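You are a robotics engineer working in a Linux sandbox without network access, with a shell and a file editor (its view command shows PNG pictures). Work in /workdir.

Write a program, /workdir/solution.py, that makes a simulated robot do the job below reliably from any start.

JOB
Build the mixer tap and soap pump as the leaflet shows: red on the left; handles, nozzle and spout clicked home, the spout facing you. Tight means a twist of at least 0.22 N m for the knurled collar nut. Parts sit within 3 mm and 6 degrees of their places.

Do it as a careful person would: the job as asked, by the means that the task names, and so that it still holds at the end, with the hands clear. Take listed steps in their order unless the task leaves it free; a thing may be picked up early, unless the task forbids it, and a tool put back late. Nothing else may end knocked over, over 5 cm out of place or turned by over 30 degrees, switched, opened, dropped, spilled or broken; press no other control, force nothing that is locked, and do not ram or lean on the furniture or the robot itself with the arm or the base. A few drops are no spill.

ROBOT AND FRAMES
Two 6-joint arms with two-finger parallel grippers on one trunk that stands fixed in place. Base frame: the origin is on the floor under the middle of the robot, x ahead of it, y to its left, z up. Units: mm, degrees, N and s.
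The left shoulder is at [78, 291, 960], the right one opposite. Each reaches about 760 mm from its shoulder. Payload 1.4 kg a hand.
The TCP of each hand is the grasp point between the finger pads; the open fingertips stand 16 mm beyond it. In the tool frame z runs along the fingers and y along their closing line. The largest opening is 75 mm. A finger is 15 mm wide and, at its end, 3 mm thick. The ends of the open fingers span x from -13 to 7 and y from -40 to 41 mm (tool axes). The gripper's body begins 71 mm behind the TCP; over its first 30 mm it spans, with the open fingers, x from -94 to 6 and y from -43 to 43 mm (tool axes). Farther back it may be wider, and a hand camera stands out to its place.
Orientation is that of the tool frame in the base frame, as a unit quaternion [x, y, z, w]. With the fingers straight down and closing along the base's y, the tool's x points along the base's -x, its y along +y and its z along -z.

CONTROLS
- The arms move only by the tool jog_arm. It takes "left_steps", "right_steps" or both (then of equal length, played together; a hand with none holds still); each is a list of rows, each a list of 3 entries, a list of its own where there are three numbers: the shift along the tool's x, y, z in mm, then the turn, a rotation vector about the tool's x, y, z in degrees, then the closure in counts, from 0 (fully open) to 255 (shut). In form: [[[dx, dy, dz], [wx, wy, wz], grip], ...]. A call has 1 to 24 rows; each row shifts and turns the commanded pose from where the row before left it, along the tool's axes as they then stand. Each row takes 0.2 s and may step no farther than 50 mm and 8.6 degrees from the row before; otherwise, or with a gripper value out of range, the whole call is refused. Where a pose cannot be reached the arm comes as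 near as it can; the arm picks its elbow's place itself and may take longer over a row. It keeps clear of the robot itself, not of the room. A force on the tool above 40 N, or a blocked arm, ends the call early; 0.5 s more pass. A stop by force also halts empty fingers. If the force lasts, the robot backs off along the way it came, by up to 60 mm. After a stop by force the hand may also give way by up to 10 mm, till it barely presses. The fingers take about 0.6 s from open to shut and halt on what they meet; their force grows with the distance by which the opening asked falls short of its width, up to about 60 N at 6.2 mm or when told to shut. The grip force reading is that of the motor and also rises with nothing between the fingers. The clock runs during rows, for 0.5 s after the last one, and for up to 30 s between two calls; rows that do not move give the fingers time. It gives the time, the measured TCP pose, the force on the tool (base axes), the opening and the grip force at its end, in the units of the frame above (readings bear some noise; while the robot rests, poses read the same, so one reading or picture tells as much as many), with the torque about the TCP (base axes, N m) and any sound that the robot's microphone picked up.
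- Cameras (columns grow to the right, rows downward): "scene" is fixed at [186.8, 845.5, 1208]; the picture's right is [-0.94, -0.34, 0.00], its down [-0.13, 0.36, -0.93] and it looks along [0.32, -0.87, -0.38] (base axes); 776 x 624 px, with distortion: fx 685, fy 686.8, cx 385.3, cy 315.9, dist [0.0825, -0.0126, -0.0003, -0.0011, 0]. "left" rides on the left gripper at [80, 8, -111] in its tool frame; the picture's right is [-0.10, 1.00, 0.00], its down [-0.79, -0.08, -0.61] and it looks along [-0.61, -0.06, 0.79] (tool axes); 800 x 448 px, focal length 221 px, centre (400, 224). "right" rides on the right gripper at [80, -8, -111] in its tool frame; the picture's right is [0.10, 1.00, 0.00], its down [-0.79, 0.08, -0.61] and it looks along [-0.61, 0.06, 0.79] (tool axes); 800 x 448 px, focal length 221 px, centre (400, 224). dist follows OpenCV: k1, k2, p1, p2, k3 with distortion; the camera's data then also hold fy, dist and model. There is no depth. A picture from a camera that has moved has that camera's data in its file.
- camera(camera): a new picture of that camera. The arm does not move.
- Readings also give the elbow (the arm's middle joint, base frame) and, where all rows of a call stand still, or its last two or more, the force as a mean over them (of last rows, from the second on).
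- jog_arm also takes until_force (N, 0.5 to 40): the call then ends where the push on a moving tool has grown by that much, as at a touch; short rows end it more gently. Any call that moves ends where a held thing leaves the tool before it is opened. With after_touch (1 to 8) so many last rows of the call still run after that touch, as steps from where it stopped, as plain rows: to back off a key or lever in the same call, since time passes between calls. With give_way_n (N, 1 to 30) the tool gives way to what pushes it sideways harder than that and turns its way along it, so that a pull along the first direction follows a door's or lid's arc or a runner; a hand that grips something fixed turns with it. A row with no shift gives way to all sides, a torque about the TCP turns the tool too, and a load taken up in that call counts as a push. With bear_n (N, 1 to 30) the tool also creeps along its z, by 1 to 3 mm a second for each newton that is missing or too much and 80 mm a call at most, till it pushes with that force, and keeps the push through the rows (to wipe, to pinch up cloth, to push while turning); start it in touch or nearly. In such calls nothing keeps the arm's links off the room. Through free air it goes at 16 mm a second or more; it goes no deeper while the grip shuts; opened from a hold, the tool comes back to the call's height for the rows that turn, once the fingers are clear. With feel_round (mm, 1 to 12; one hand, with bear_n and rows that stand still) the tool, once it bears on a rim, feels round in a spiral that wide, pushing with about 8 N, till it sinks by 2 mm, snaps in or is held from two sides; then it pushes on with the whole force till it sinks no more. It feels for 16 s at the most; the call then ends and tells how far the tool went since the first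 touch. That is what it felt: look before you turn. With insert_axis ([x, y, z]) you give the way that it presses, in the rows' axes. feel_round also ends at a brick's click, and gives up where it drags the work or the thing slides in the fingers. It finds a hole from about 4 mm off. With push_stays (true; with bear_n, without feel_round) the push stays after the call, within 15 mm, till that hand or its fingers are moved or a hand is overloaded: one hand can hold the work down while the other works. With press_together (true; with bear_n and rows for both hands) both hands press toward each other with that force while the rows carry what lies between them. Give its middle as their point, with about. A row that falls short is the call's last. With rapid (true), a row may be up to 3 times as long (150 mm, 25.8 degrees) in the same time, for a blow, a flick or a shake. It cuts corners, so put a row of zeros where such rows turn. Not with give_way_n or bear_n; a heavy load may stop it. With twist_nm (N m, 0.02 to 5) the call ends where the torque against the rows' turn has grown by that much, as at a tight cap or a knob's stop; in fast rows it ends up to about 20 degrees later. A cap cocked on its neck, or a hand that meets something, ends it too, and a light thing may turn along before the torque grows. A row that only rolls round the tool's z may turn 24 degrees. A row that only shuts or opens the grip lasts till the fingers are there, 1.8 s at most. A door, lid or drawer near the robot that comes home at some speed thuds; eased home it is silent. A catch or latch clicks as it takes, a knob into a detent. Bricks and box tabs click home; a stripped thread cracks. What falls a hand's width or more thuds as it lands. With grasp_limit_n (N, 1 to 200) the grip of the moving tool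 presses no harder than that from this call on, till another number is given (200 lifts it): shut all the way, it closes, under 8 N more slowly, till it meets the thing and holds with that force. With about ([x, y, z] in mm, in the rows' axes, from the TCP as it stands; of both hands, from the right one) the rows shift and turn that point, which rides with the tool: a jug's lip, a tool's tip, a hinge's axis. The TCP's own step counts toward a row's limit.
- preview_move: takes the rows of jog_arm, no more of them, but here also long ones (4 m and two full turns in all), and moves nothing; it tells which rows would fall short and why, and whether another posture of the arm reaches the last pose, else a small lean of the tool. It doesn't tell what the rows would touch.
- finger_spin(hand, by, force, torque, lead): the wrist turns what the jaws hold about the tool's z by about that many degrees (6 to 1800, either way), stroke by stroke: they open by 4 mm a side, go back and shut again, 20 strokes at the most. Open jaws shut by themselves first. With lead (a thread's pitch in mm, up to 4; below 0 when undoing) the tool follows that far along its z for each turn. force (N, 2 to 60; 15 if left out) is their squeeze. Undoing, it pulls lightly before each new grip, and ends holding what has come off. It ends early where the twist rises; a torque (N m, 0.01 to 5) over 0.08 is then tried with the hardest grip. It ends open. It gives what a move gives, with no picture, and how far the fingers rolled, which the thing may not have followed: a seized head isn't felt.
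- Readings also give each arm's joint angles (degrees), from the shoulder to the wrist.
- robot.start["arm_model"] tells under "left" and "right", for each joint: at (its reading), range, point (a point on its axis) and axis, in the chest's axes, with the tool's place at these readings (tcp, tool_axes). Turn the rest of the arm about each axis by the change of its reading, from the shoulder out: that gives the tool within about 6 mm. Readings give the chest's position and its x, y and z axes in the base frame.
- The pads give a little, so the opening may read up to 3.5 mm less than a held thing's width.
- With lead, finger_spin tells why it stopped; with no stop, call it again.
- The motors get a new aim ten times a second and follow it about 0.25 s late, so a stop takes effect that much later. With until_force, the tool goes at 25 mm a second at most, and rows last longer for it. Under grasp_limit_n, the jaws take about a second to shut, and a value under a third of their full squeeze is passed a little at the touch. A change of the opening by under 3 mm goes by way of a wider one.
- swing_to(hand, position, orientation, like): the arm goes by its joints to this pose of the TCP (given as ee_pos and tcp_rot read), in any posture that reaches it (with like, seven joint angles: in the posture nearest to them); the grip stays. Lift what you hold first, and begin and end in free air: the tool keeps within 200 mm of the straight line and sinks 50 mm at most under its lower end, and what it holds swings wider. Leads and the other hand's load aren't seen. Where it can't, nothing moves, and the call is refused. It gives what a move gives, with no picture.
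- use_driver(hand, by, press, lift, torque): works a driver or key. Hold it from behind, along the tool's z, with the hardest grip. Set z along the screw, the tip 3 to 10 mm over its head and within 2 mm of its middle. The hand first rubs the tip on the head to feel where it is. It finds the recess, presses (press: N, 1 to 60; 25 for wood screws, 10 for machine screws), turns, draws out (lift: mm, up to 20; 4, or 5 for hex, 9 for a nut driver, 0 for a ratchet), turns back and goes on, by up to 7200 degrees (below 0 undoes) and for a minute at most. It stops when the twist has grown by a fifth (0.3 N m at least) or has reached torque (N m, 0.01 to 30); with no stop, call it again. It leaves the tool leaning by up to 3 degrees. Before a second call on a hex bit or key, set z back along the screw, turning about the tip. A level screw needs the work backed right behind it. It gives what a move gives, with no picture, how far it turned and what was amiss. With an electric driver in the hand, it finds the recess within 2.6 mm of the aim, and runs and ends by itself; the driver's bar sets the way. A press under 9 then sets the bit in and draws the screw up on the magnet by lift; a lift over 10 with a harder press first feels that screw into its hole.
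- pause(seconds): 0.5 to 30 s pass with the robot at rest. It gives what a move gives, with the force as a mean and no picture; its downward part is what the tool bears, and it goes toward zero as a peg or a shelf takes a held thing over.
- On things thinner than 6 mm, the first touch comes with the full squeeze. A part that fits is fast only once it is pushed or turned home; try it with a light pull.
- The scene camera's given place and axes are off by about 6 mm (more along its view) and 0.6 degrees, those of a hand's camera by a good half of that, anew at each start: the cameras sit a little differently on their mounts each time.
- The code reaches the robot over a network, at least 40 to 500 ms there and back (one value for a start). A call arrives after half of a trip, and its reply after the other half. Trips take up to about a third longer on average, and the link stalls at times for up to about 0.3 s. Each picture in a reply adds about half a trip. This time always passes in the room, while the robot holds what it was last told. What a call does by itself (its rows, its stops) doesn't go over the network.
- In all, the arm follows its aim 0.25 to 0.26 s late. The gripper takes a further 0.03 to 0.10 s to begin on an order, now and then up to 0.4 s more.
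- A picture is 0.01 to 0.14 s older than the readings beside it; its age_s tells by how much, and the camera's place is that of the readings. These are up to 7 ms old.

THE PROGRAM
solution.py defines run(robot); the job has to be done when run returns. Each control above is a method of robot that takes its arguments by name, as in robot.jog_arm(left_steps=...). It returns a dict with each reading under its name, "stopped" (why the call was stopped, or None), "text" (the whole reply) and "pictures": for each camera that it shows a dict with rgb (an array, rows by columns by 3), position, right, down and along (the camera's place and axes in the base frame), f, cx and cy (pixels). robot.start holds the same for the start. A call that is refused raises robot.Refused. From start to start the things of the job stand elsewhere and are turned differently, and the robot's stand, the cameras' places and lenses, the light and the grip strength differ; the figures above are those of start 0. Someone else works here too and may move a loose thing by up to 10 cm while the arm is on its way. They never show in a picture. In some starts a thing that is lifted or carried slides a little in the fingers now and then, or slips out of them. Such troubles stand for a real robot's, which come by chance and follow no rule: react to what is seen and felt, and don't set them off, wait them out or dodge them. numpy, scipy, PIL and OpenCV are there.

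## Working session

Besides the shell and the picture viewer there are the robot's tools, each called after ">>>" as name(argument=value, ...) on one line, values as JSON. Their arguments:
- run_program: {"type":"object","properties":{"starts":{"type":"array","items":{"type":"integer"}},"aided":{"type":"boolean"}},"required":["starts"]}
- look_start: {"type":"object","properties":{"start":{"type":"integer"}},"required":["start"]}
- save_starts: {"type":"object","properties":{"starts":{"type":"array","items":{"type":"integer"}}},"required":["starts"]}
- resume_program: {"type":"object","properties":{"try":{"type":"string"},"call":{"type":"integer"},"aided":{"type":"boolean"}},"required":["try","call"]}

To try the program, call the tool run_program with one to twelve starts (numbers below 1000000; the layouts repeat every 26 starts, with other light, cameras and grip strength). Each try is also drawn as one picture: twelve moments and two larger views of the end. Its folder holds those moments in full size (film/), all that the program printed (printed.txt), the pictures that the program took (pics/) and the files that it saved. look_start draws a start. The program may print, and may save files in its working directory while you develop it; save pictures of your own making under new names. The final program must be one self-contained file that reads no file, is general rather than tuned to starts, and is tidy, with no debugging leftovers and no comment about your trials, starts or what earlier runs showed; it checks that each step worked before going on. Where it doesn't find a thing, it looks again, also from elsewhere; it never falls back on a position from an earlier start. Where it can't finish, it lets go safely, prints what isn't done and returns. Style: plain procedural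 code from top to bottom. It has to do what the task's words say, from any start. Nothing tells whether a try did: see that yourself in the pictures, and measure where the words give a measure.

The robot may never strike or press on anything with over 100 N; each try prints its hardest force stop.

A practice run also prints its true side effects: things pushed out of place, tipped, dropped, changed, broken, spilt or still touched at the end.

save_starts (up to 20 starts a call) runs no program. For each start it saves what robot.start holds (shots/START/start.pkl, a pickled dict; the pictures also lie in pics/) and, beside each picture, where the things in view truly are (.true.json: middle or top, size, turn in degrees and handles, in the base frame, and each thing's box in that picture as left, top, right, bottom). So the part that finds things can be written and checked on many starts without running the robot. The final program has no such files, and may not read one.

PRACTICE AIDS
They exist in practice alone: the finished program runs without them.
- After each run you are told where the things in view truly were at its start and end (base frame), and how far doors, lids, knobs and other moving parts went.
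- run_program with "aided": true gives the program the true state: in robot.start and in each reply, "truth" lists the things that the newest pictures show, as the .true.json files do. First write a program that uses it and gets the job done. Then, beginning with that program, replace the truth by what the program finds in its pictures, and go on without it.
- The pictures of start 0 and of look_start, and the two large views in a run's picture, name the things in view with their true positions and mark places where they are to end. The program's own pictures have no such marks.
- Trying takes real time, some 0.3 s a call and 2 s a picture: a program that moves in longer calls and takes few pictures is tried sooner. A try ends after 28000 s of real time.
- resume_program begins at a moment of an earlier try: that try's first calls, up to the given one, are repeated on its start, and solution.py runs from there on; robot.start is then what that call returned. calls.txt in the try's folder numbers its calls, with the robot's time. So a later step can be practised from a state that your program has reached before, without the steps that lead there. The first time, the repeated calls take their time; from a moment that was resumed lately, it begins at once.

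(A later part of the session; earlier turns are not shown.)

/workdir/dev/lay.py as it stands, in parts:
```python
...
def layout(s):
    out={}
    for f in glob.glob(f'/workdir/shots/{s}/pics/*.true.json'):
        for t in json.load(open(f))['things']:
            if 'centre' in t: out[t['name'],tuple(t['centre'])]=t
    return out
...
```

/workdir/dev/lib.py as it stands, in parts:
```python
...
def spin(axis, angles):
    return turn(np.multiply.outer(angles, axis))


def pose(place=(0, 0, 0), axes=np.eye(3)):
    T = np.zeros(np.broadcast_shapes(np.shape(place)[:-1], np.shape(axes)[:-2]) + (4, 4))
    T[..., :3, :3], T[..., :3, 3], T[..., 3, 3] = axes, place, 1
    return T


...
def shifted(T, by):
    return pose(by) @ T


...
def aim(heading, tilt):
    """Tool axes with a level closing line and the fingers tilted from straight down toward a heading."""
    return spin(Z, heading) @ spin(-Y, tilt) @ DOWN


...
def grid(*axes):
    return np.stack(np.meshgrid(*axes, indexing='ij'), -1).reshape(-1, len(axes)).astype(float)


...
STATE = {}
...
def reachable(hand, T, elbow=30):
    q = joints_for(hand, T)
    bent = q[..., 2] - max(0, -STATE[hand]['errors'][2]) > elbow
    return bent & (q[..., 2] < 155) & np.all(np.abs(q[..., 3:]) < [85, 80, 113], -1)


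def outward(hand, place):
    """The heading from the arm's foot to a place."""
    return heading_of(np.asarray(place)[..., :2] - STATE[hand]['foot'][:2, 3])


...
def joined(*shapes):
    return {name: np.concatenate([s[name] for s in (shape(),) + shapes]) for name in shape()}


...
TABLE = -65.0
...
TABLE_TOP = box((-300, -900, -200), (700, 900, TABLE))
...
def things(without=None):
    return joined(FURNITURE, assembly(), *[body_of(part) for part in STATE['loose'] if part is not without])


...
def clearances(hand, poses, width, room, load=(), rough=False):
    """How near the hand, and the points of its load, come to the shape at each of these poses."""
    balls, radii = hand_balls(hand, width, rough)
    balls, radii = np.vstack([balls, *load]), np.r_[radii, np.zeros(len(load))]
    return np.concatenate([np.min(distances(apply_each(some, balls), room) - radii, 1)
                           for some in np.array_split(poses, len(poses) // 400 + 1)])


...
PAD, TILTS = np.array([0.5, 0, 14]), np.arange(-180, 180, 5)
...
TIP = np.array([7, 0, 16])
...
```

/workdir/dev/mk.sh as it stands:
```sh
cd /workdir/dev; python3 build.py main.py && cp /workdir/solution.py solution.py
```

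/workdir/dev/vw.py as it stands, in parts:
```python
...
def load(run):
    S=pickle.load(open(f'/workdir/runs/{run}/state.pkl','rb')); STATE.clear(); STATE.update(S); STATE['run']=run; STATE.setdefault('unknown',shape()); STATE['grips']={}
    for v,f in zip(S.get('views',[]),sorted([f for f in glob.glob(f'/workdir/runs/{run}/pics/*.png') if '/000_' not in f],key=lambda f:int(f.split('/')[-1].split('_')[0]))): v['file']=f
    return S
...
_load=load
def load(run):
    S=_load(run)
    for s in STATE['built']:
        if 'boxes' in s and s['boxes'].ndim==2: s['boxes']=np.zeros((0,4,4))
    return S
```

```bash
cd /workdir/dev; cat w4b.py; echo ------; cat w12.py; echo ------; cat mock.py; cat src/a_geometry.py
```

```text
from vw import *
from vw import _load
import lib,time
np.set_printoptions(linewidth=200,precision=0,suppress=True)
S=_load('025_start8'); STATE['built']=[]; STATE['loose']=[p for p in S['loose'] if p['kind']!='handle']
t0=time.time()
for y in (40,50,60,70,80,100):
    row=''
    for x in (86,94,102,110):
        for yaw in range(0,90,10):
            p=new_part('handle',pose((x,y,TABLE),turn(Z*yaw))); v=ease('left',p,p['pose'],50)
            row+=str(np.unravel_index(v.argmax(),v.shape)[0]) if v.max()>-np.inf else '.'
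        row+='  '
    print(y,row)
print(time.time()-t0)
------
from vw import *
from vw import _load
import lib
np.set_printoptions(linewidth=200,precision=0,suppress=True)
S=_load('025_start8'); STATE['loose']=[]; STATE['built']=[]
room=joined(TABLE_TOP,things())
for y in range(10,101,10):
    row=[]
    for x in range(76,125,8):
        top=np.array([x,y,TABLE+11]); off,tilt,roll=grid(np.arange(-80,81,10),np.arange(20,66,5),[-21,-14,-7,0,7,14,21]).T
        heading=outward('left',top)+off; poses=pose(top,aim(heading,tilt)@spin(X,roll))@pose(-TIP)
        good=reachable('left',poses,30)&reachable('left',shifted(poses,Z*45),30)
        if not good.any(): row.append('       --      '); continue
        c=clearances('left',poses[good],0,room); i=c.argmax()
        row.append('%3.0f h%3.0f t%2.0f r%3.0f'%(c[i],heading[good][i],tilt[good][i],roll[good][i]))
    print(y,' |'.join(row))
------
"""Offline mock: perfect robot and perfect vision; checks planning, clearances and run time."""
import sys,time,pickle,importlib.util,os,io,contextlib,traceback
import numpy as np
from lay import layout
spec=importlib.util.spec_from_file_location('sol','/workdir/dev/solution.py'); M=importlib.util.module_from_spec(spec); spec.loader.exec_module(M)
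globals().update({k:v for k,v in vars(M).items() if not k.startswith('__')})
REF=pickle.load(open('/workdir/runs/023_start7/state.pkl','rb'))
BLUE={5:(99,108,-45),8:(86,49,24),4:(62,176,23),6:(76,212,35),11:(94,180,47)}
class Refused(Exception): pass
class Robot:
    Refused=Refused
    def __init__(s,n):
        s.start=pickle.load(open(f'/workdir/shots/{n}/start.pkl','rb')); s.t=0; s.cmd={h:read_pose(s.start,h) for h in SIDE}; s.w={h:75. for h in SIDE}; s.thing={h:None for h in SIDE}; s.worst=[]; s.calls=0; s.cpu=time.process_time(); s.longest=0
    def reply(s):
        r=dict(stopped=None,text='',time_s=round(s.t,1))
        for h in SIDE:
            T=s.cmd[h]; q=inverse(inv(STATE[h]['stand'])@T); A=turn(Z*q[0])
            r.update({h+'_ee_pos':T[:3,3],h+'_tcp_rot':Rotation.from_matrix(T[:3,:3]).as_quat(),h+'_force':[0,0,0],h+'_moment':[0,0,0],h+'_gripper_width':s.w[h],h+'_finger_force':0,
              h+'_elbow':apply(STATE[h]['stand'],A@(X*20+turn(Y*q[1])@Z*264))})
        return r
    def jog_arm(s,left_steps=None,right_steps=None,**o):
        h='left' if left_steps else 'right'; rows=left_steps or right_steps; assert 1<=len(rows)<=24
        dt=time.process_time()-s.cpu; s.longest=max(s.longest,dt); s.t+=min(30,dt); poses=[]
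        for d,w,g in rows:
            assert np.linalg.norm(d)<=50 and np.linalg.norm(w)<=8.6 and 0<=g<=255
            s.cmd[h]=s.cmd[h]@nudge(np.r_[w,d]); poses.append(as_true(h,s.cmd[h]))
        s.w[h]=max(75*(1-g/255),(s.thing[h] or 0)-1.5)
        if g<255: s.thing[h]=None if STATE[h]['load'] is None and not s.keep else s.thing[h]
        s.t+=0.2*len(rows)+0.5+0.3; s.calls+=1
        STATE['reply']=s.reply()
        P=np.array(poses); q=joints_for(h,P)
        if not reachable(h,P,24).all(): s.worst.append((STATE.get('tag'),'REACH',s.who(),q[np.argmin(reachable(h,P,24))].round()))
        room=joined(TABLE_TOP,things(s.skip),arm_shape(OTHER[h]))
        c=clearance(h,poses,s.w[h],room)
        if c<1.5: s.worst.append((STATE.get('tag'),'CLEAR',s.who(),round(c,1)))
        if s.skip is not None and s.skip['kind']=='spout' and s.w[h]>25:
            c=clearance(h,poses,s.w[h],body_of(s.skip,s.last if s.who()=='release' else None))
            if c<5: s.worst.append((STATE.get('tag'),'SELF',s.who(),round(c,1)))
        if STATE[h]['load'] is not None: s.last=as_true(h,s.cmd[h])@STATE[h]['load']['held']
        if STATE[h]['load'] is not None and s.who() in('travel',):
            c=distances(apply_each(P,load_points(h)).reshape(-1,3),room).min()
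            if c<3: s.worst.append((STATE.get('tag'),'LOAD',s.who(),round(c,1)))
        s.cpu=time.process_time()
        return STATE['reply']
    keep=False; skip=None
    def who(s):
        return [f.name for f in traceback.extract_stack() if f.filename.endswith('solution.py') and f.name not in('jog','move','settle')][-1]
def world(n):
    L=layout(n); O=np.array([540,15,795.]); out=[]
    for k,t in L.items():
        if k[0]=='soap pump flange': O[1]=t['centre'][1]+290
    for k,t in L.items():
        kind=k[0].split()[-1]
        if kind not in KINDS or KINDS[kind]['berth']: continue
        c=np.array(t['centre'])-O; c[2]=TABLE; yaw=t['yaw']-90
        if kind=='nozzle': c=c-turn(Z*yaw)@X*21.5
        out.append(dict(new_part(kind,pose(c,turn(Z*yaw))),tint={'red':.3,'blue':-.3}.get(k[0].split()[0],0)))
    R=pose((-100,-290,TABLE)); out.append(new_part('rack',R))
    for k in('flange','pump','spout'): out.append(dict(new_part(k,R@pose(KINDS[k]['berth'],turn(Z*float(os.environ.get('YAW',[t['yaw']-90 for kk,t in L.items() if kk[0]=='swivel spout'][0])))@KINDS[k]['lean'])),in_hole=True))
    if not any(p['kind']=='handle' and p['tint']<0 for p in out):
        x,y,a=BLUE.get(n,(60,190,10)); out.append(dict(new_part('handle',pose((x,y,TABLE),turn(Z*a))),tint=-.3))
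    if sum(p['kind']=='shroud' for p in out)<2: out.append(new_part('shroud',pose((-180,60,TABLE))))
    return out
LOG=[]
class Late(list):
    def __iter__(s): return iter(s[int(os.environ.get('SKIP',0)):])
def install(n,tumble=None,seed=0):
    R=Robot(n); rng=np.random.default_rng(seed+n); pending=[]
    def say(*a,**k): LOG.append(' '.join(map(str,a)))
    M.say=say; M.note=M.keep=M.mark=lambda *a,**k:None; M.dump=lambda *a:None
    def bearings():
        for h in SIDE:
            STATE[h].update({k:REF[h][k] for k in('errors','mount','foot')})
            if n in(11,12): STATE[h]['foot']=shifted(STATE[h]['foot'],Y*100)
            STATE[h]['command']=R.cmd[h]=STATE[h]['stand']@forward(joints_for(h,home(h)))
        STATE['reply']=R.reply(); STATE['loose']=world(n); R.t=150
        for _ in range(int(os.environ.get('SKIP',0))):
            st=M.STEPS.pop(0); p=M.preferred(st); forget(p,0); STATE['built'].append(dict(p,pose=st['seat']))
        for p in STATE['loose']:
            if tumble and p['kind']!='rack' and tumble(p):
                for _ in range(500):
                    rests=[a for a,_ in p['rests'] if a[2,2]<.999]
                    T=resting(p,turn(Z*rng.uniform(0,360))@rests[rng.integers(len(rests))],np.r_[rng.uniform(-215,60),rng.uniform(-380,300),TABLE])
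                    pts=np.vstack(clouds_at(p,T))
                    if distances(pts,things(p)).min()>8 and pts[:,0].min()>-245 and not hidden(pts,Z*1e5,things(p)).any(): break
                p.update(pose=T,in_hole=False)
    M.get_bearings=bearings
    def look(h): R.t+=.6; return dict(hand=h,camera=tool(h)@STATE[h]['mount'])
    M.look=look
    def locate(view,part,span):
        h=view['hand']; m=middle_of(part); own=silhouette(STATE[h]['mount'],BODY,*finger_clouds(1,opening(h)),*finger_clouds(-1,opening(h)))
        pts=outline(body_of(part),view['camera'][:3,3],3)[0]; pts=pts[~hidden(pts,view['camera'][:3,3],body_of(part))]
        f=np.mean(~pixel(own,project(view['camera'],pts))&~hidden(pts,view['camera'][:3,3],things(part)))
        if f<.4: R.worst.append((STATE['tag'],'SIGHT',span,round(f,2)))
        return part['pose']
    M.locate=locate
    def search(kinds,views=(),tumbled=True,seat=None):
        for p in pending[:]: STATE['loose'].append(p); pending.remove(p); R.t+=15
    M.search=search; M.straighten=lambda p:None
    _grasp,_set,_tight,_lower,_rel,_app=M.grasp,M.set_down,M.tighten,M.lower,M.release,M.approach
    def approach(h,part,*a): R.skip=part; _app(h,part,*a)
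    _drag=M.drag
    def drag(part):
        _drag(part)
        if not any(p is part for p in STATE['loose']): pending.append(dict(part,pose=shifted(part['pose'],STATE['hint']-middle_of(part))))
    M.drag=drag
    def grasp(h,part): R.thing[h]=part['hold']['width']; R.keep=True; _grasp(h,part); R.keep=False
    def set_down(h,part,place):
        _set(h,part,place)
        if place[2,2]<=.999:
            up=place[2,:3]; axes=max([a for a,_ in part['rests']],key=lambda a:a[2]@up if part['period']==360 else -abs(np.arccos(np.clip(a[2,2],-1,1))-np.arccos(np.clip(up[2],-1,1)))+(.6*(a[2,2]>.999) if part['kind']=='handle' else 0))
            best=min(range(0,360,3),key=lambda y:np.linalg.norm(gap(pose(axes=turn(Z*y)@axes),pose(axes=place[:3,:3]))[:3]) if part['period']==360 else -(turn(Z*y)@axes)[:,2]@place[:3,2])
            pending.append(dict(part,pose=resting(part,turn(Z*best)@axes,np.r_[apply(place,part['middle'])[:2],TABLE])))
    def tighten(seat):
        h='left' if seat[1]>0 else 'right'; R.thing[h]=42.4; R.keep=True; R.n=0
        try: return _tight(seat)
        finally: R.keep=False; R.thing[h]=None
    def lower(h,depth,limit,step=6):
        if limit==3: depth=5
        left=_lower(h,depth,limit,step)
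        if limit==20: STATE['sounds'].append('snap')
        return left
    M.approach,M.grasp,M.set_down,M.tighten,M.lower=approach,grasp,set_down,tighten,lower
    M.twist=lambda h,a:.6
    def measure_held(h,part,trust):
        R.t+=1.5; T=tool(h)@part['held']; o=OTHER[h]; cam=tool(o)@STATE[o]['mount']
        return T
    M.measure_held=measure_held; M.seen_at=lambda *a:(0,1)
    return R
if __name__=='__main__':
    mode=sys.argv[1]; verbose='v' in sys.argv
    for n in [int(a) for a in sys.argv[2:] if a!='v']:
        LOG.clear(); t0=time.process_time()
        R=install(n,None if mode=='plain' else (lambda p:p['kind'] in mode.split(',') or mode=='all' and p['kind'] not in('spout',)))
        out=io.StringIO()
        try:
            with contextlib.redirect_stdout(out): M.STEPS=Late(M.STEPS); M.run(R)
        except Exception: traceback.print_exc()
        print('=====',n,out.getvalue().strip(),'robot time',round(R.t),'calls',R.calls,'cpu',round(time.process_time()-t0),'longest',round(R.longest,1))
        for l in LOG:
            if verbose or l.startswith(('MISHAP','FAILED','DRAG','   touch','   way','   stroke')) or l.startswith('PLAN') and (' False ' in l or 'PLAN' in os.environ): print('  ',l)
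        seen={}
        for w in R.worst: seen.setdefault(w[:3],[]).append(w[3])
        for k,v in seen.items(): print('   !',*k,len(v),v[0] if k[1]=='REACH' else min(v))
        sys.stdout.flush(); spec.loader.exec_module(M); globals().update({k:v for k,v in vars(M).items() if not k.startswith('__')})
"""Builds the mixer tap and the soap pump.

All places are in the tap's frame: the origin is on the deck under the spout socket, x points away
from the robot, y to the left and z up. Units are mm, degrees and N. Poses are 4 x 4 matrices.
"""
import re

import cv2
import numpy as np
from scipy import ndimage
from scipy.optimize import least_squares
from scipy.spatial.transform import Rotation
import pickle, time, os  #D
np.set_printoptions(precision=2, suppress=True, linewidth=220)  #D


class Unfinished(Exception):
    """A step could not be done."""


# ---------------------------------------------------------------- poses

X, Y, Z = np.eye(3)
DOWN = np.diag([-1.0, 1.0, -1.0])


def unit(v):
    return v / np.maximum(np.linalg.norm(v, axis=-1, keepdims=True), 1e-9)


def turn(vector):
    return Rotation.from_rotvec(vector, degrees=True).as_matrix()


def turn_of(T):
    return Rotation.from_matrix(T[:3, :3]).as_rotvec(degrees=True)


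def spin(axis, angles):
    return turn(np.multiply.outer(angles, axis))


def pose(place=(0, 0, 0), axes=np.eye(3)):
    T = np.zeros(np.broadcast_shapes(np.shape(place)[:-1], np.shape(axes)[:-2]) + (4, 4))
    T[..., :3, :3], T[..., :3, 3], T[..., 3, 3] = axes, place, 1
    return T


def inv(T):
    return pose(-T[:3, 3] @ T[:3, :3], T[:3, :3].T)


def apply(T, points):
    return np.asarray(points, float) @ T[:3, :3].T + T[:3, 3]


def apply_each(poses, points):
    return points @ poses[..., :3, :3].swapaxes(-1, -2) + poses[..., None, :3, 3]


def nudge(six):
    """The pose of three turns and three shifts."""
    return pose(six[..., 3:6], turn(six[..., :3]))


def gap(A, B):
    """The three turns and three shifts that lead from A to B, in A's axes."""
    D = inv(A) @ B
    return np.r_[turn_of(D), D[:3, 3]]


def shifted(T, by):
    return pose(by) @ T


def swung(T, point, angle):
    """T turned about the upright line through a point."""
    return pose(point, turn(Z * angle)) @ pose(-np.asarray(point, float)) @ T


def aim(heading, tilt):
    """Tool axes with a level closing line and the fingers tilted from straight down toward a heading."""
    return spin(Z, heading) @ spin(-Y, tilt) @ DOWN


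def heading_of(v):
    return np.degrees(np.arctan2(v[..., 1], v[..., 0]))


def wrap(angle, period=360):
    return (angle + period / 2) % period - period / 2


def grid(*axes):
    return np.stack(np.meshgrid(*axes, indexing='ij'), -1).reshape(-1, len(axes)).astype(float)


# ---------------------------------------------------------------- the arms' geometry

SIDE = {'left': 1, 'right': -1}
OTHER = {'left': 'right', 'right': 'left'}
UPPER_ARM, FOREARM, WRIST, TOOL = 264.0, np.array([245.0, 0, 60]), 74.0, np.array([44.0, 0, 166.3])
STATE = {}


def forward(joints):
    """The tool's pose, seen from the arm's foot, for yaw, three pitches, side bend and roll."""
    A = turn(Z * joints[0])
    place = A @ [20, 0, 0]
    for pitch, link in ((joints[1], Z * UPPER_ARM), (joints[2] - 90, FOREARM), (joints[3] - 90, -Z * WRIST)):
        A = A @ turn(Y * pitch)
        place = place + A @ link
    A = A @ turn(X * joints[4]) @ turn(Z * joints[5])
    return pose(place - A @ TOOL, A @ DOWN)


def inverse(T):
    """The joint angles for tool poses seen from the arm's foot; the elbow is straight where it is too far."""
    wrist = T[..., :3, 3] + T[..., :3, :3] @ (TOOL * [-1, 0, -1])
    yaw = heading_of(wrist)
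    A = spin(-Z, yaw) @ T[..., :3, :3] @ DOWN
    pitch, roll = np.arctan2(A[..., 0, 2], A[..., 2, 2]), np.arctan2(A[..., 1, 0], A[..., 1, 1])
    bend = -np.arcsin(np.clip(A[..., 1, 2], -1, 1))
    x = np.hypot(wrist[..., 0], wrist[..., 1]) + WRIST * np.sin(pitch) - 20
    z = wrist[..., 2] + WRIST * np.cos(pitch)
    a, b = UPPER_ARM, np.linalg.norm(FOREARM)
    elbow = np.arccos(np.clip((x * x + z * z - a * a - b * b) / (2 * a * b), -1, 1))
    shoulder = np.arctan2(x, z) - np.arctan2(b * np.sin(elbow), a + b * np.cos(elbow))
    elbow = elbow + np.arctan2(FOREARM[2], FOREARM[0])
    return np.degrees(np.stack([np.radians(yaw), shoulder, elbow, pitch - shoulder - elbow + np.pi, bend, roll], -1))


def true_pose(hand, joints, errors=None):
    """Where the tool really is in the tap's frame at these joint readings."""
    arm = STATE[hand]
    errors = arm['errors'] if errors is None else errors
    return arm['foot'] @ nudge(errors[6:12]) @ forward(joints + errors[:6]) @ nudge(errors[12:])


def joints_for(hand, T):
    arm = STATE[hand]
    errors = arm['errors']
    return inverse(inv(arm['foot'] @ nudge(errors[6:12])) @ T @ inv(nudge(errors[12:]))) - errors[:6]


def reachable(hand, T, elbow=30):
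    q = joints_for(hand, T)
    bent = q[..., 2] - max(0, -STATE[hand]['errors'][2]) > elbow
    return bent & (q[..., 2] < 155) & np.all(np.abs(q[..., 3:]) < [85, 80, 113], -1)


def outward(hand, place):
    """The heading from the arm's foot to a place."""
    return heading_of(np.asarray(place)[..., :2] - STATE[hand]['foot'][:2, 3])
```

```bash
cd /workdir/dev; export OMP_NUM_THREADS=1; sh mk.sh; cat > w13.py <<'E'
from vw import *
from vw import _load
import lib,pickle
np.set_printoptions(linewidth=200,precision=0,suppress=True)
S=_load('025_start8'); STATE['loose']=[]; STATE['built']=[]
st=pickle.load(open('/workdir/shots/8/start.pkl','rb'))
print([j['range'] for j in st['arm_model']['left']['joints']] if 'joints' in st['arm_model']['left'] else st['arm_model']['left'])
room=joined(TABLE_TOP,things())
for elbow in (33,25):
  print('elbow',elbow)
  for y in range(20,91,10):
    row=[]
    for x in range(84,125,8):
        top=np.array([x,y,TABLE+16.8]); off,tilt,roll=grid(np.arange(-80,81,5),np.arange(10,66,5),[-21,-14,-7,0,7,14,21]).T
        heading=outward('left',top)+off; poses=pose(top,aim(heading,tilt)@spin(X,roll))@pose(-PAD)
        good=reachable('left',poses,elbow)&reachable('left',shifted(poses,Z*45),elbow)
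        if not good.any(): row.append('       --      '); continue
        c=clearances('left',poses[good],22,room); i=c.argmax()
        row.append('%3.0f h%3.0f t%2.0f r%3.0f'%(c[i],heading[good][i],tilt[good][i],roll[good][i]))
    print(y,' |'.join(row))
E
python3 w13.py
```

```text
{'at': [-33.92, 4.19, 0.0, 92.33, 83.24, 90.37, -33.86], 'range': [[-148.0, 173.0], [-88.0, 118.0], [0.0, 0.0], [2.0, 175.0], [-88.0, 88.0], [2.0, 178.0], [-118.0, 118.0]], 'point': [[60.0, 300.0, -40.9], [76.6, 311.1, 0.0], [76.6, 311.1, 0.0], [92.6, 321.9, 263.3], [300.3, 461.5, 295.1], [333.3, 483.8, 221.3], [300.5, 462.0, 185.8]], 'axis': [[0.0, 0.0, -1.0], [-0.558, 0.8298, 0.0], [0.0, 0.0, 0.0], [-0.558, 0.8298, 0.0], [-0.558, 0.8298, 0.0], [0.8298, 0.558, 0.0042], [0.0001, -0.0077, 1.0]], 'slides': [False, False, False, False, False, False, False], 'tcp': [256.5, 463.0, 54.8], 'tool_axes': [[-1.0, -0.001, 0.0], [-0.001, 1.0, 0.0077], [-0.0001, 0.0077, -1.0]]}
elbow 33
20  -7 h  5 t30 r 14 | -3 h  5 t30 r 14 | -3 h-45 t40 r  7 | -2 h-49 t50 r 14 | -0 h-54 t45 r  0 | -0 h-79 t45 r-14
30  -7 h  1 t30 r  7 | -7 h-34 t40 r 21 | -0 h-29 t40 r 21 | -2 h-44 t45 r 14 | -0 h-58 t45 r  0 |  2 h-88 t35 r-21
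40  -6 h-14 t30 r 14 | -6 h-23 t35 r 21 | -0 h-28 t40 r 21 | -1 h-33 t40 r 14 |  0 h-62 t40 r -7 |  1 h-87 t35 r-21
50  -3 h -3 t25 r 21 | -3 h -7 t30 r 14 |  0 h-27 t35 r 14 | -1 h-32 t40 r 14 |  0 h-67 t40 r -7 |  3 h-91 t35 r-21
60  -3 h -2 t25 r 21 | -0 h  3 t25 r 21 |  2 h-16 t35 r 21 |  1 h-26 t35 r  7 |  1 h-21 t45 r 14 |  3 h-91 t35 r-21
70  -2 h -6 t25 r 21 |  2 h -1 t25 r 21 |  3 h  4 t25 r 21 |  2 h-95 t50 r-14 |  2 h-100 t35 r-21 |  3 h-90 t30 r-21
80  -2 h 10 t20 r 21 |  2 h  0 t25 r 21 |  5 h-10 t30 r 14 |  2 h-94 t50 r-14 |  5 h-99 t40 r-21 |  3 h-94 t45 r-21
90  -1 h  6 t20 r 21 |  3 h  1 t25 r 21 |  5 h -9 t30 r 14 |  4 h-74 t50 r  0 |  6 h-88 t40 r-14 |  5 h-88 t45 r-21
elbow 25
20  -7 h -0 t30 r  7 | -3 h  5 t30 r 14 | -2 h 20 t25 r 21 | -2 h-44 t45 r 14 |  0 h-64 t40 r -7 |  2 h-89 t35 r-21
30  -6 h-19 t30 r 14 | -6 h-44 t45 r 21 | -0 h-29 t40 r 21 | -1 h-34 t40 r 14 |  1 h-98 t35 r-21 |  2 h-88 t35 r-21
40  -4 h -4 t25 r 21 | -3 h  7 t30 r  7 | -0 h-33 t40 r 21 | -1 h-33 t40 r 14 |  0 h-67 t40 r -7 |  3 h-92 t35 r-21
50  -2 h -8 t25 r 21 | -3 h-17 t30 r 21 |  0 h-27 t35 r 14 |  1 h-32 t35 r  7 |  3 h-102 t35 r-21 |  4 h-91 t30 r-21
60  -2 h -7 t25 r 21 |  2 h -2 t25 r 21 |  2 h-16 t35 r 21 |  1 h-26 t35 r  7 |  3 h-101 t35 r-21 |  3 h-91 t30 r-21
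70  -1 h  4 t20 r 21 |  3 h -1 t25 r 14 |  3 h  4 t25 r 21 |  2 h-95 t50 r-14 |  2 h-100 t35 r-21 |  3 h-90 t30 r-21
80  -1 h  5 t20 r 21 |  3 h 10 t20 r 21 |  5 h-10 t30 r 14 |  3 h-94 t40 r-14 |  5 h-99 t40 r-21 |  3 h-94 t25 r-21
90  -1 h  6 t20 r 21 |  3 h  1 t25 r  7 |  8 h  6 t25 r 14 |  5 h-84 t45 r -7 |  6 h-88 t40 r-14 |  5 h-88 t45 r-21
```

```bash
cd /workdir/dev; export OMP_NUM_THREADS=1; cat > w14.py <<'E'
from vw import *
from vw import _load
import lib,pickle
np.set_printoptions(linewidth=200,precision=0,suppress=True)
S=_load('025_start8'); STATE['loose']=[]; STATE['built']=[]
room=joined(TABLE_TOP,things())
for z in (16,20):
  print('z',z)
  for y in range(20,101,10):
    row=[]
    for x in range(80,111,6):
        top=np.array([x,y,TABLE+z]); off,tilt,roll=grid(np.arange(-80,81,5),np.arange(10,66,5),np.arange(-35,36,7)).T
        heading=outward('left',top)+off; poses=pose(top,aim(heading,tilt)@spin(X,roll))@pose(-TIP)
        good=reachable('left',poses,28)&reachable('left',shifted(poses,Z*45),28)
        if not good.any(): row.append('       --      '); continue
        c=clearances('left',poses[good],0,room); i=c.argmax()
        row.append('%3.0f h%3.0f t%2.0f r%3.0f'%(c[i],heading[good][i],tilt[good][i],roll[good][i]))
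    print(y,' |'.join(row))
E
python3 w14.py
```

```text
z 16
20  -4 h-25 t40 r 35 | -1 h-35 t40 r 21 |  1 h-50 t40 r  7 |  2 h-55 t50 r 14 |  5 h-45 t45 r 14 |  6 h-89 t45 r-14
30  -3 h  5 t20 r 35 |  0 h-29 t40 r 28 |  2 h-34 t40 r 21 |  2 h-54 t50 r 14 |  5 h-34 t45 r 21 |  7 h-38 t45 r 14
40  -1 h -4 t25 r 28 |  1 h-14 t35 r 35 |  2 h-33 t40 r 21 |  3 h-43 t35 r  0 |  5 h-38 t45 r 21 |  8 h-38 t45 r 14
50  -0 h -3 t25 r 21 |  2 h-13 t30 r 28 |  4 h-22 t35 r 21 |  6 h-27 t35 r 14 |  7 h-47 t45 r 14 |  8 h-37 t45 r 14
60   2 h  3 t20 r 28 |  3 h -2 t25 r 21 |  5 h-27 t35 r 21 |  6 h-16 t35 r 21 |  6 h-36 t45 r 21 |  8 h-56 t40 r  0
70   1 h  4 t20 r 28 |  3 h -1 t25 r 28 |  7 h -1 t25 r 21 |  6 h-16 t35 r 21 |  7 h-20 t35 r 14 |  8 h-55 t45 r  7
80   2 h  5 t20 r 28 |  3 h -5 t25 r 21 |  8 h  0 t25 r 21 |  8 h-15 t30 r  7 |  9 h-95 t50 r-14 | 10 h-59 t40 r  0
90   4 h 11 t15 r 28 |  6 h 16 t15 r 28 |  8 h  1 t25 r 14 |  9 h-89 t50 r -7 | 11 h-94 t45 r-14 | 12 h-88 t45 r-14
100   4 h-53 t50 r 21 |  8 h-58 t50 r 14 | 11 h-68 t50 r  7 | 12 h-73 t50 r  0 | 12 h-83 t45 r -7 | 14 h-88 t40 r-14
z 20
20  -3 h-40 t35 r  7 |  1 h-30 t45 r 35 |  3 h 10 t30 r 14 |  3 h-30 t50 r 35 |  6 h-35 t50 r 28 |  8 h-49 t50 r 14
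30  -1 h-15 t30 r 21 |  2 h-24 t40 r 35 |  4 h-24 t40 r 28 |  4 h-39 t50 r 28 |  7 h-44 t50 r 21 |  9 h-63 t45 r  0
40   3 h -4 t25 r 28 |  1 h-24 t40 r 35 |  5 h-28 t40 r 28 |  6 h-28 t40 r 21 |  7 h-38 t45 r 21 | 10 h-53 t45 r  7
50   2 h -3 t25 r 28 |  4 h -3 t25 r 28 |  5 h-27 t40 r 28 |  8 h-27 t35 r 14 |  8 h-37 t40 r 14 | 10 h-52 t45 r  7
60   3 h -7 t25 r 28 |  5 h -2 t25 r 21 |  6 h-12 t30 r 21 |  8 h-16 t35 r 21 |  8 h-31 t35 r  7 | 10 h-66 t45 r  0
70   3 h -6 t25 r 28 |  5 h -1 t25 r 21 |  7 h  4 t25 r 21 |  9 h-31 t35 r 14 |  9 h-35 t35 r  7 | 11 h-75 t40 r -7
80   3 h -5 t25 r 28 |  5 h -5 t25 r 21 |  9 h  0 t25 r 21 | 11 h-10 t30 r 14 | 10 h-95 t50 r-14 | 11 h-99 t50 r-21
90   4 h  1 t20 r 28 |  6 h 11 t20 r 28 | 10 h  1 t25 r 14 | 12 h-99 t45 r-14 | 11 h-94 t45 r-14 | 12 h-98 t45 r-21
100   4 h-53 t50 r 21 |  9 h-43 t50 r 28 | 11 h 12 t20 r 21 | 12 h-73 t50 r  0 | 15 h-93 t40 r-14 | 16 h-88 t45 r-14
```

```bash
cd /workdir/dev; export OMP_NUM_THREADS=1; cat lay.py; python3 - <<'E'
from lay import layout
import numpy as np
from collections import defaultdict
D=defaultdict(list)
for n in range(26):
    L=layout(n); O=np.array([540,15,795.])
    for k,t in L.items():
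        if k[0]=='soap pump flange': O[1]=t['centre'][1]+290
    for k,t in L.items():
        c=np.array(t['centre'])-O
        D[k[0]].append((n,int(c[0]),int(c[1]),int(t.get('yaw',0))))
for k,v in D.items():
    a=np.array(v); print(k,len(v),'x',a[:,1].min(),a[:,1].max(),'y',a[:,2].min(),a[:,2].max())
print(D['blue handle']); print(D['red handle'])
E
```

```text
import json,glob,numpy as np
def layout(s):
    out={}
    for f in glob.glob(f'/workdir/shots/{s}/pics/*.true.json'):
        for t in json.load(open(f))['things']:
            if 'centre' in t: out[t['name'],tuple(t['centre'])]=t
    return out
if __name__=='__main__':
    for s in range(26):
        L=layout(s); oy=[t['centre'][1]+290 for t in L.values() if t['name']=='soap pump flange'][0]
        f=lambda n:[(int(t['centre'][0]-540),int(t['centre'][1]-oy),int((t['yaw']+45)%90-45)) for t in L.values() if t['name']==n]
        print(s,'blue',f('blue cross handle'),'red',f('red cross handle'),'shr',[x[:2] for x in f('valve shroud')],'noz',[(int(t['centre'][0]-540),int(t['centre'][1]-oy),int(t['yaw']-90)) for t in L.values() if t['name']=='soap nozzle'],len(L), sorted({k[0] for k in L if 'leaf' in k[0]}))
red tap cartridge 26 x -217 -68 y 170 365
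valve shroud 51 x -182 60 y 78 334
blue tap cartridge 26 x -217 -108 y 68 257
spout bush 26 x -210 -78 y -472 -345
spout trim ring 26 x -133 -101 y -443 -383
soap pump flange 26 x -170 -170 y -290 -290
soap pump 26 x -100 -100 y -290 -290
knurled collar nut 52 x -202 -2 y 71 351
red cross handle 26 x 32 170 y 249 331
blue cross handle 16 x -97 106 y 63 202
swivel spout 26 x 19 19 y -328 -328
soap nozzle 26 x -102 81 y -453 -378
concrete sample 2 x -160 -160 y -590 -590
oak sample 2 x -50 -50 y -590 -590
[]
[]
```

```bash
cd /workdir/dev; export OMP_NUM_THREADS=1; python3 lay.py; ls /workdir/runs | tail -40 | tr '\n' ' '
```

```text
0 blue [(106, 84, 28)] red [(168, 253, -38)] shr [(60, 240), (-21, 231)] noz [(-51, -423, -8)] 14 []
1 blue [(84, 159, -36)] red [(143, 262, 13)] shr [(-53, 306), (-73, 191)] noz [(28, -452, 17)] 14 []
2 blue [(101, 89, -33)] red [(59, 291, 12)] shr [(-64, 291), (-143, 81)] noz [(-27, -409, -10)] 14 []
3 blue [] red [(93, 300, 27)] shr [(-17, 295), (-51, 177)] noz [(45, -440, -23)] 13 []
4 blue [] red [(147, 303, 15)] shr [(-39, 284), (-77, 182)] noz [(11, -433, -6)] 13 []
5 blue [] red [(169, 267, 28)] shr [(22, 325), (-31, 151)] noz [(3, -431, -7)] 13 []
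6 blue [] red [(118, 320, 18)] shr [(-40, 292), (-20, 193)] noz [(62, -445, -22)] 13 []
7 blue [(48, 197, -39)] red [(136, 312, -37)] shr [(31, 322), (-50, 161)] noz [(48, -423, -25)] 14 []
8 blue [] red [(155, 249, 21)] shr [(27, 207), (-54, 172)] noz [(10, -437, -17)] 13 []
9 blue [(104, 190, -41)] red [(32, 290, 10)] shr [(-60, 266), (3, 176)] noz [(-24, -428, -18)] 14 []
10 blue [(73, 191, -19)] red [(35, 299, 15)] shr [(-182, 152), (-36, 195)] noz [(51, -435, -40)] 16 []
11 blue [] red [(105, 313, 42)] shr [(-9, 315), (-26, 162)] noz [(-10, -423, 6)] 13 []
12 blue [(62, 193, 32)] red [(127, 309, -25)] shr [(-39, 269), (-42, 160)] noz [(-41, -450, 4)] 14 []
13 blue [(42, 175, -17)] red [(59, 312, 24)] shr [(-51, 332), (-52, 209)] noz [(6, -431, -36)] 16 []
14 blue [(38, 182, -40)] red [(102, 302, 38)] shr [(0, 329), (-68, 215)] noz [(64, -410, -20)] 14 []
15 blue [(50, 192, 44)] red [(48, 329, -41)] shr [(-52, 267), (-44, 190)] noz [(51, -452, -13)] 14 []
16 blue [(47, 202, -44)] red [(169, 265, 4)] shr [(-22, 320), (-124, 78)] noz [(-34, -418, 15)] 14 []
17 blue [] red [(82, 307, 22)] shr [(-28, 280), (-128, 85)] noz [(-28, -440, -33)] 13 []
18 blue [(106, 143, -23)] red [(106, 314, -39)] shr [(-56, 230)] noz [(81, -406, 0)] 13 []
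19 blue [(46, 183, -36)] red [(170, 298, 32)] shr [(-43, 288), (-57, 189)] noz [(-30, -453, -22)] 14 []
20 blue [] red [(91, 305, 12)] shr [(-130, 315), (-40, 179)] noz [(42, -439, -33)] 13 []
21 blue [] red [(60, 296, -44)] shr [(-52, 309), (-74, 188)] noz [(71, -437, 25)] 13 []
22 blue [(83, 173, 21)] red [(93, 290, -38)] shr [(-45, 304), (-12, 217)] noz [(-102, -378, 10)] 14 []
23 blue [(85, 175, 29)] red [(105, 331, -45)] shr [(-65, 298), (-82, 161)] noz [(67, -437, 6)] 14 []
24 blue [] red [(49, 295, -34)] shr [(-45, 283), (-113, 156)] noz [(28, -446, -6)] 13 []
25 blue [(-97, 63, 37)] red [(112, 287, 14)] shr [(14, 334), (-70, 176)] noz [(-7, -440, 22)] 14 []
018_start1 018_start9 019_start1 020_start1 021_start10 021_start11 021_start12 021_start13 021_start2 021_start4 021_start5 021_start6 021_start7 021_start8 022_start10 022_start2 022_start4 022_start6 022_start7 023_start10 023_start7 024_start0 024_start1 024_start17 024_start2 024_start20 024_start21 024_start24 024_start3 024_start5 024_start8 025_start0 025_start1 025_start11 025_start14 025_start2 025_start3 025_start7 025_start8 026_start8 
```

```bash
cd /workdir/dev; cat sp.sh; for r in 025_start0 025_start2 025_start8; do echo == $r; ./sp.sh $r "blue handle" 170 | grep -E "PLAN|DRAG|touch|way out|locate|FOUND|MISHAP|TRUTH" | head -50; done
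```

```text
#!/bin/bash
# sp.sh run step [width] : compact log of a step
d=/workdir/runs/$1; awk -v s="STEP $2" '/^STEP/{on=($0==s)} on' $d/log.txt | sed -e 's/ lag \[[^]]*\]//; s/ M \[[^]]*\]//; s/  */ /g; s/\[ /[/g; s/ \]/]/g; s/grasp_limit_n//' | cut -c1-${3:-170}
== 025_start0
DRAG blue handle [107.07 83.53 -65.]
 touch 10.0 left
 locate handle [-0.07 3.76 -1.89] 0.52
 locate handle [-0.3 0.72 -2.95] 0.52
 touch 10.0 left
 way out [14. 11. 8. 8. 8. 7. 7. 7. 10. 10. 11. 15. 15. 15. 15. 14. 15. 14. 14. 14. 14. 16. 15. 20. 27. 33. 41. 45. 45. 45. 45. 45. 45.]
MARK touch 740 MB 219 cpu 176 threads 1 1 02:26
 TRUTH red cross handle [0. 74. 90.] tilt 0 yaw 0.0
 TRUTH blue cross handle [108. 83. -50.] tilt 9 yaw -62.0
 TRUTH red cross handle [0. 74. 90.] tilt 0 yaw 0.0
 TRUTH blue cross handle [111. 89. -48.] tilt 24 yaw -61.0
 TRUTH red cross handle [0. 74. 90.] tilt 0 yaw 0.0
 TRUTH blue cross handle [110. 97. -47.] tilt 45 yaw -56.0
 TRUTH red cross handle [0. 74. 90.] tilt 0 yaw 0.0
 TRUTH blue cross handle [110. 97. -47.] tilt 45 yaw -56.0
 TRUTH red cross handle [0. 74. 90.] tilt 0 yaw 0.0
 TRUTH blue cross handle [110. 97. -47.] tilt 45 yaw -56.0
 TRUTH red cross handle [0. 74. 90.] tilt 0 yaw 0.0
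 TRUTH blue cross handle [110. 97. -47.] tilt 45 yaw -56.0
 TRUTH red cross handle [0. 74. 90.] tilt 0 yaw 0.0
 TRUTH blue cross handle [110. 97. -47.] tilt 45 yaw -56.0
 TRUTH red cross handle [0. 74. 90.] tilt 0 yaw 0.0
 TRUTH blue cross handle [110. 97. -47.] tilt 45 yaw -56.0
 TRUTH red cross handle [0. 74. 90.] tilt 0 yaw 0.0
 TRUTH blue cross handle [110. 97. -47.] tilt 45 yaw -56.0
FOUND handle [108.91 87.23 -57.28] tilt 41 yaw 127 tint -0.22
DRAG blue handle [108.91 87.23 -57.28]
 touch 10.0 left
 locate handle [-2.59 2.9 -2.87] 0.59
 locate handle [-0.4 2.44 -1.3] 0.57
 touch 9.8 left
 way out [11. 14. 14. 14. 13. 13. 16. 13. 10. 12. 17. 17. 17. 14. 16. 15. 21. 27. 31. 33. 36. 41. 45. 45. 45. 45. 45. 45. 45. 45.]
MARK touch 780 MB 219 cpu 188 threads 1 1 02:27
 TRUTH red cross handle [0. 74. 90.] tilt 0 yaw 0.0
 TRUTH blue cross handle [104. 85. -51.] tilt 0 yaw -74.0
 TRUTH red cross handle [0. 74. 90.] tilt 0 yaw 0.0
 TRUTH blue cross handle [104. 85. -51.] tilt 0 yaw -74.0
 TRUTH red cross handle [0. 74. 90.] tilt 0 yaw 0.0
 TRUTH blue cross handle [104. 85. -51.] tilt 0 yaw -74.0
 TRUTH red cross handle [0. 74. 90.] tilt 0 yaw 0.0
 TRUTH blue cross handle [104. 85. -51.] tilt 0 yaw -74.0
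 TRUTH red cross handle [0. 74. 90.] tilt 0 yaw 0.0
 TRUTH blue cross handle [104. 85. -51.] tilt 0 yaw -74.0
 TRUTH red cross handle [0. 74. 90.] tilt 0 yaw 0.0
 TRUTH blue cross handle [104. 85. -51.] tilt 0 yaw -74.0
 TRUTH red cross handle [0. 74. 90.] tilt 0 yaw 0.0
 TRUTH blue cross handle [104. 85. -51.] tilt 0 yaw -74.0
 TRUTH red cross handle [0. 74. 90.] tilt 0 yaw 0.0
 TRUTH blue cross handle [104. 85. -51.] tilt 0 yaw -74.0
 TRUTH red cross handle [0. 74. 90.] tilt 0 yaw 0.0
== 025_start2
DRAG blue handle [101.47 88.78 -65.]
 touch 10.0 left
 locate handle [0.13 3.5 -4.52] 0.47
 locate handle [-0.34 1.63 -2.02] 0.47
 touch 10.0 left
 way out [7. 9. 9. 12. 13. 13. 13. 13. 13. 11. 13. 13. 13. 15. 13. 13. 13. 13. 13. 13. 13. 13. 15. 12. 18. 24. 30. 38. 45. 45. 45. 45. 45. 45. 45.]
MARK touch 668 MB 207 cpu 136 threads 1 1 02:27
 TRUTH red cross handle [1. 75. 90.] tilt 0 yaw -90.0
 TRUTH blue cross handle [103. 88. -50.] tilt 9 yaw -33.0
 TRUTH red cross handle [1. 75. 90.] tilt 0 yaw -90.0
 TRUTH blue cross handle [106. 95. -47.] tilt 28 yaw -36.0
 TRUTH red cross handle [1. 75. 90.] tilt 0 yaw -90.0
 TRUTH blue cross handle [100. 89. -51.] tilt 0 yaw -37.0
 TRUTH red cross handle [1. 75. 90.] tilt 0 yaw -90.0
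 TRUTH blue cross handle [100. 89. -51.] tilt 0 yaw -37.0
 TRUTH red cross handle [1. 75. 90.] tilt 0 yaw -90.0
 TRUTH blue cross handle [100. 89. -51.] tilt 0 yaw -37.0
 TRUTH red cross handle [1. 75. 90.] tilt 0 yaw -90.0
 TRUTH blue cross handle [100. 89. -51.] tilt 0 yaw -37.0
 TRUTH red cross handle [1. 75. 90.] tilt 0 yaw -90.0
 TRUTH blue cross handle [100. 89. -51.] tilt 0 yaw -37.0
 TRUTH red cross handle [1. 75. 90.] tilt 0 yaw -90.0
 TRUTH blue cross handle [100. 89. -51.] tilt 0 yaw -37.0
 TRUTH red cross handle [1. 75. 90.] tilt 0 yaw -90.0
 TRUTH blue cross handle [100. 89. -51.] tilt 0 yaw -37.0
 TRUTH red cross handle [1. 75. 90.] tilt 0 yaw -90.0
 TRUTH blue cross handle [100. 89. -51.] tilt 0 yaw -37.0
FOUND handle [101.02 86.96 -65.] tilt 0 yaw 53 tint -0.16
DRAG blue handle [101.02 86.96 -65.]
 touch 10.0 left
 locate handle [0.96 4.31 -3.33] 0.53
 locate handle [-0.89 0.4 -1.42] 0.47
 touch 10.0 left
 way out [7. 9. 10. 13. 12. 12. 12. 12. 12. 10. 12. 15. 16. 14. 13. 13. 13. 13. 13. 13. 13. 12. 14. 17. 17. 23. 29. 37. 44. 45. 45. 45. 45. 45. 45.]
MARK touch 706 MB 207 cpu 148 threads 1 1 02:28
 TRUTH red cross handle [1. 75. 90.] tilt 0 yaw -90.0
 TRUTH blue cross handle [102. 88. -50.] tilt 6 yaw -37.0
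 TRUTH red cross handle [1. 75. 90.] tilt 0 yaw -90.0
 TRUTH blue cross handle [100. 89. -51.] tilt 0 yaw -37.0
 TRUTH red cross handle [1. 75. 90.] tilt 0 yaw -90.0
 TRUTH blue cross handle [100. 89. -51.] tilt 0 yaw -37.0
 TRUTH red cross handle [1. 75. 90.] tilt 0 yaw -90.0
 TRUTH blue cross handle [100. 89. -51.] tilt 0 yaw -37.0
 TRUTH red cross handle [1. 75. 90.] tilt 0 yaw -90.0
 TRUTH blue cross handle [100. 89. -51.] tilt 0 yaw -37.0
 TRUTH red cross handle [1. 75. 90.] tilt 0 yaw -90.0
 TRUTH blue cross handle [100. 89. -51.] tilt 0 yaw -37.0
 TRUTH red cross handle [1. 75. 90.] tilt 0 yaw -90.0
 TRUTH blue cross handle [100. 89. -51.] tilt 0 yaw -37.0
 TRUTH red cross handle [1. 75. 90.] tilt 0 yaw -90.0
== 025_start8
DRAG blue handle [86.19 43.9 -65.]
 touch -0.3 left
 locate handle [-1.62 1.5 0.4] 0.52
 locate handle [-1.06 1.24 -4.21] 0.4
 touch 0.9 left
 way out [5. 9. 8. 8. 7. 4.]
MARK touch 754 MB 216 cpu 169 threads 1 1 02:30
 TRUTH red cross handle [1. 75. 90.] tilt 0 yaw -90.0
 TRUTH blue cross handle [84. 49. -51.] tilt 0 yaw -66.0
 TRUTH red cross handle [1. 75. 90.] tilt 0 yaw -90.0
 TRUTH blue cross handle [88. 61. -48.] tilt 25 yaw -37.0
 TRUTH red cross handle [1. 75. 90.] tilt 0 yaw -90.0
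 TRUTH blue cross handle [89. 64. -47.] tilt 32 yaw -31.0
FOUND handle [88.39 54.99 -65.] tilt 0 yaw 38 tint -0.10
DRAG blue handle [88.39 54.99 -65.]
 touch 2.8 left
 locate handle [10.33 1.23 1.02] 0.44
 locate handle [0. 0. -0.] 0.0
MISHAP the handle was not where it had been 819
FOUND handle [88.09 54.62 -65.] tilt 0 yaw 50 tint -0.08
DRAG blue handle [88.09 54.62 -65.]
 touch 2.4 left
 locate handle [-0.75 1.86 0.97] 0.37
 locate handle [0. 0. -0.] 0.0
MISHAP the handle was not where it had been 879
FOUND handle [88.59 52.51 -65.] tilt 0 yaw 53 tint -0.11
DRAG blue handle [88.59 52.51 -65.]
 touch 1.8 left
 locate handle [-4.93 1.57 2.] 0.41
 locate handle [0. -0. -0.] 0.0
MISHAP the handle was not where it had been 888
FOUND handle [88.5 53.03 -65.] tilt 0 yaw 53 tint -0.13
DRAG blue handle [88.5 53.03 -65.]
 touch 2.1 left
 locate handle [-1.2 1.12 2.8] 0.49
 locate handle [0. -0. 0.] 0.0
MISHAP the handle was not where it had been 897
FOUND handle [89.4 51.09 -65.] tilt 0 yaw 54 tint -0.13
DRAG blue handle [89.4 51.09 -65.]
 touch 2.1 left
 locate handle [-3.57 -0.01 2.15] 0.49
 locate handle [-0.26 4.68 -3.5] 0.33
 touch 4.6 left
 way out [7. 8. 7. 7. 7. 7. 7. 8. 8. 8. 8. 8. 8. 8. 10. 11. 10. 14. 13. 13. 13. 13. 13. 13. 13. 13. 13. 13. 13. 13. 13. 13. 13. 19. 25. 31. 37. 42. 45. 45. 45.]
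MARK touch 911 MB 245 cpu 526 threads 1 1 02:52
 TRUTH red cross handle [1. 75. 90.] tilt 0 yaw -90.0
 TRUTH blue cross handle [91. 57. -49.] tilt 10 yaw -40.0
 TRUTH red cross handle [1. 75. 90.] tilt 0 yaw -90.0
 TRUTH red cross handle [1. 75. 90.] tilt 0 yaw -90.0
 TRUTH red cross handle [1. 75. 90.] tilt 0 yaw -90.0
```

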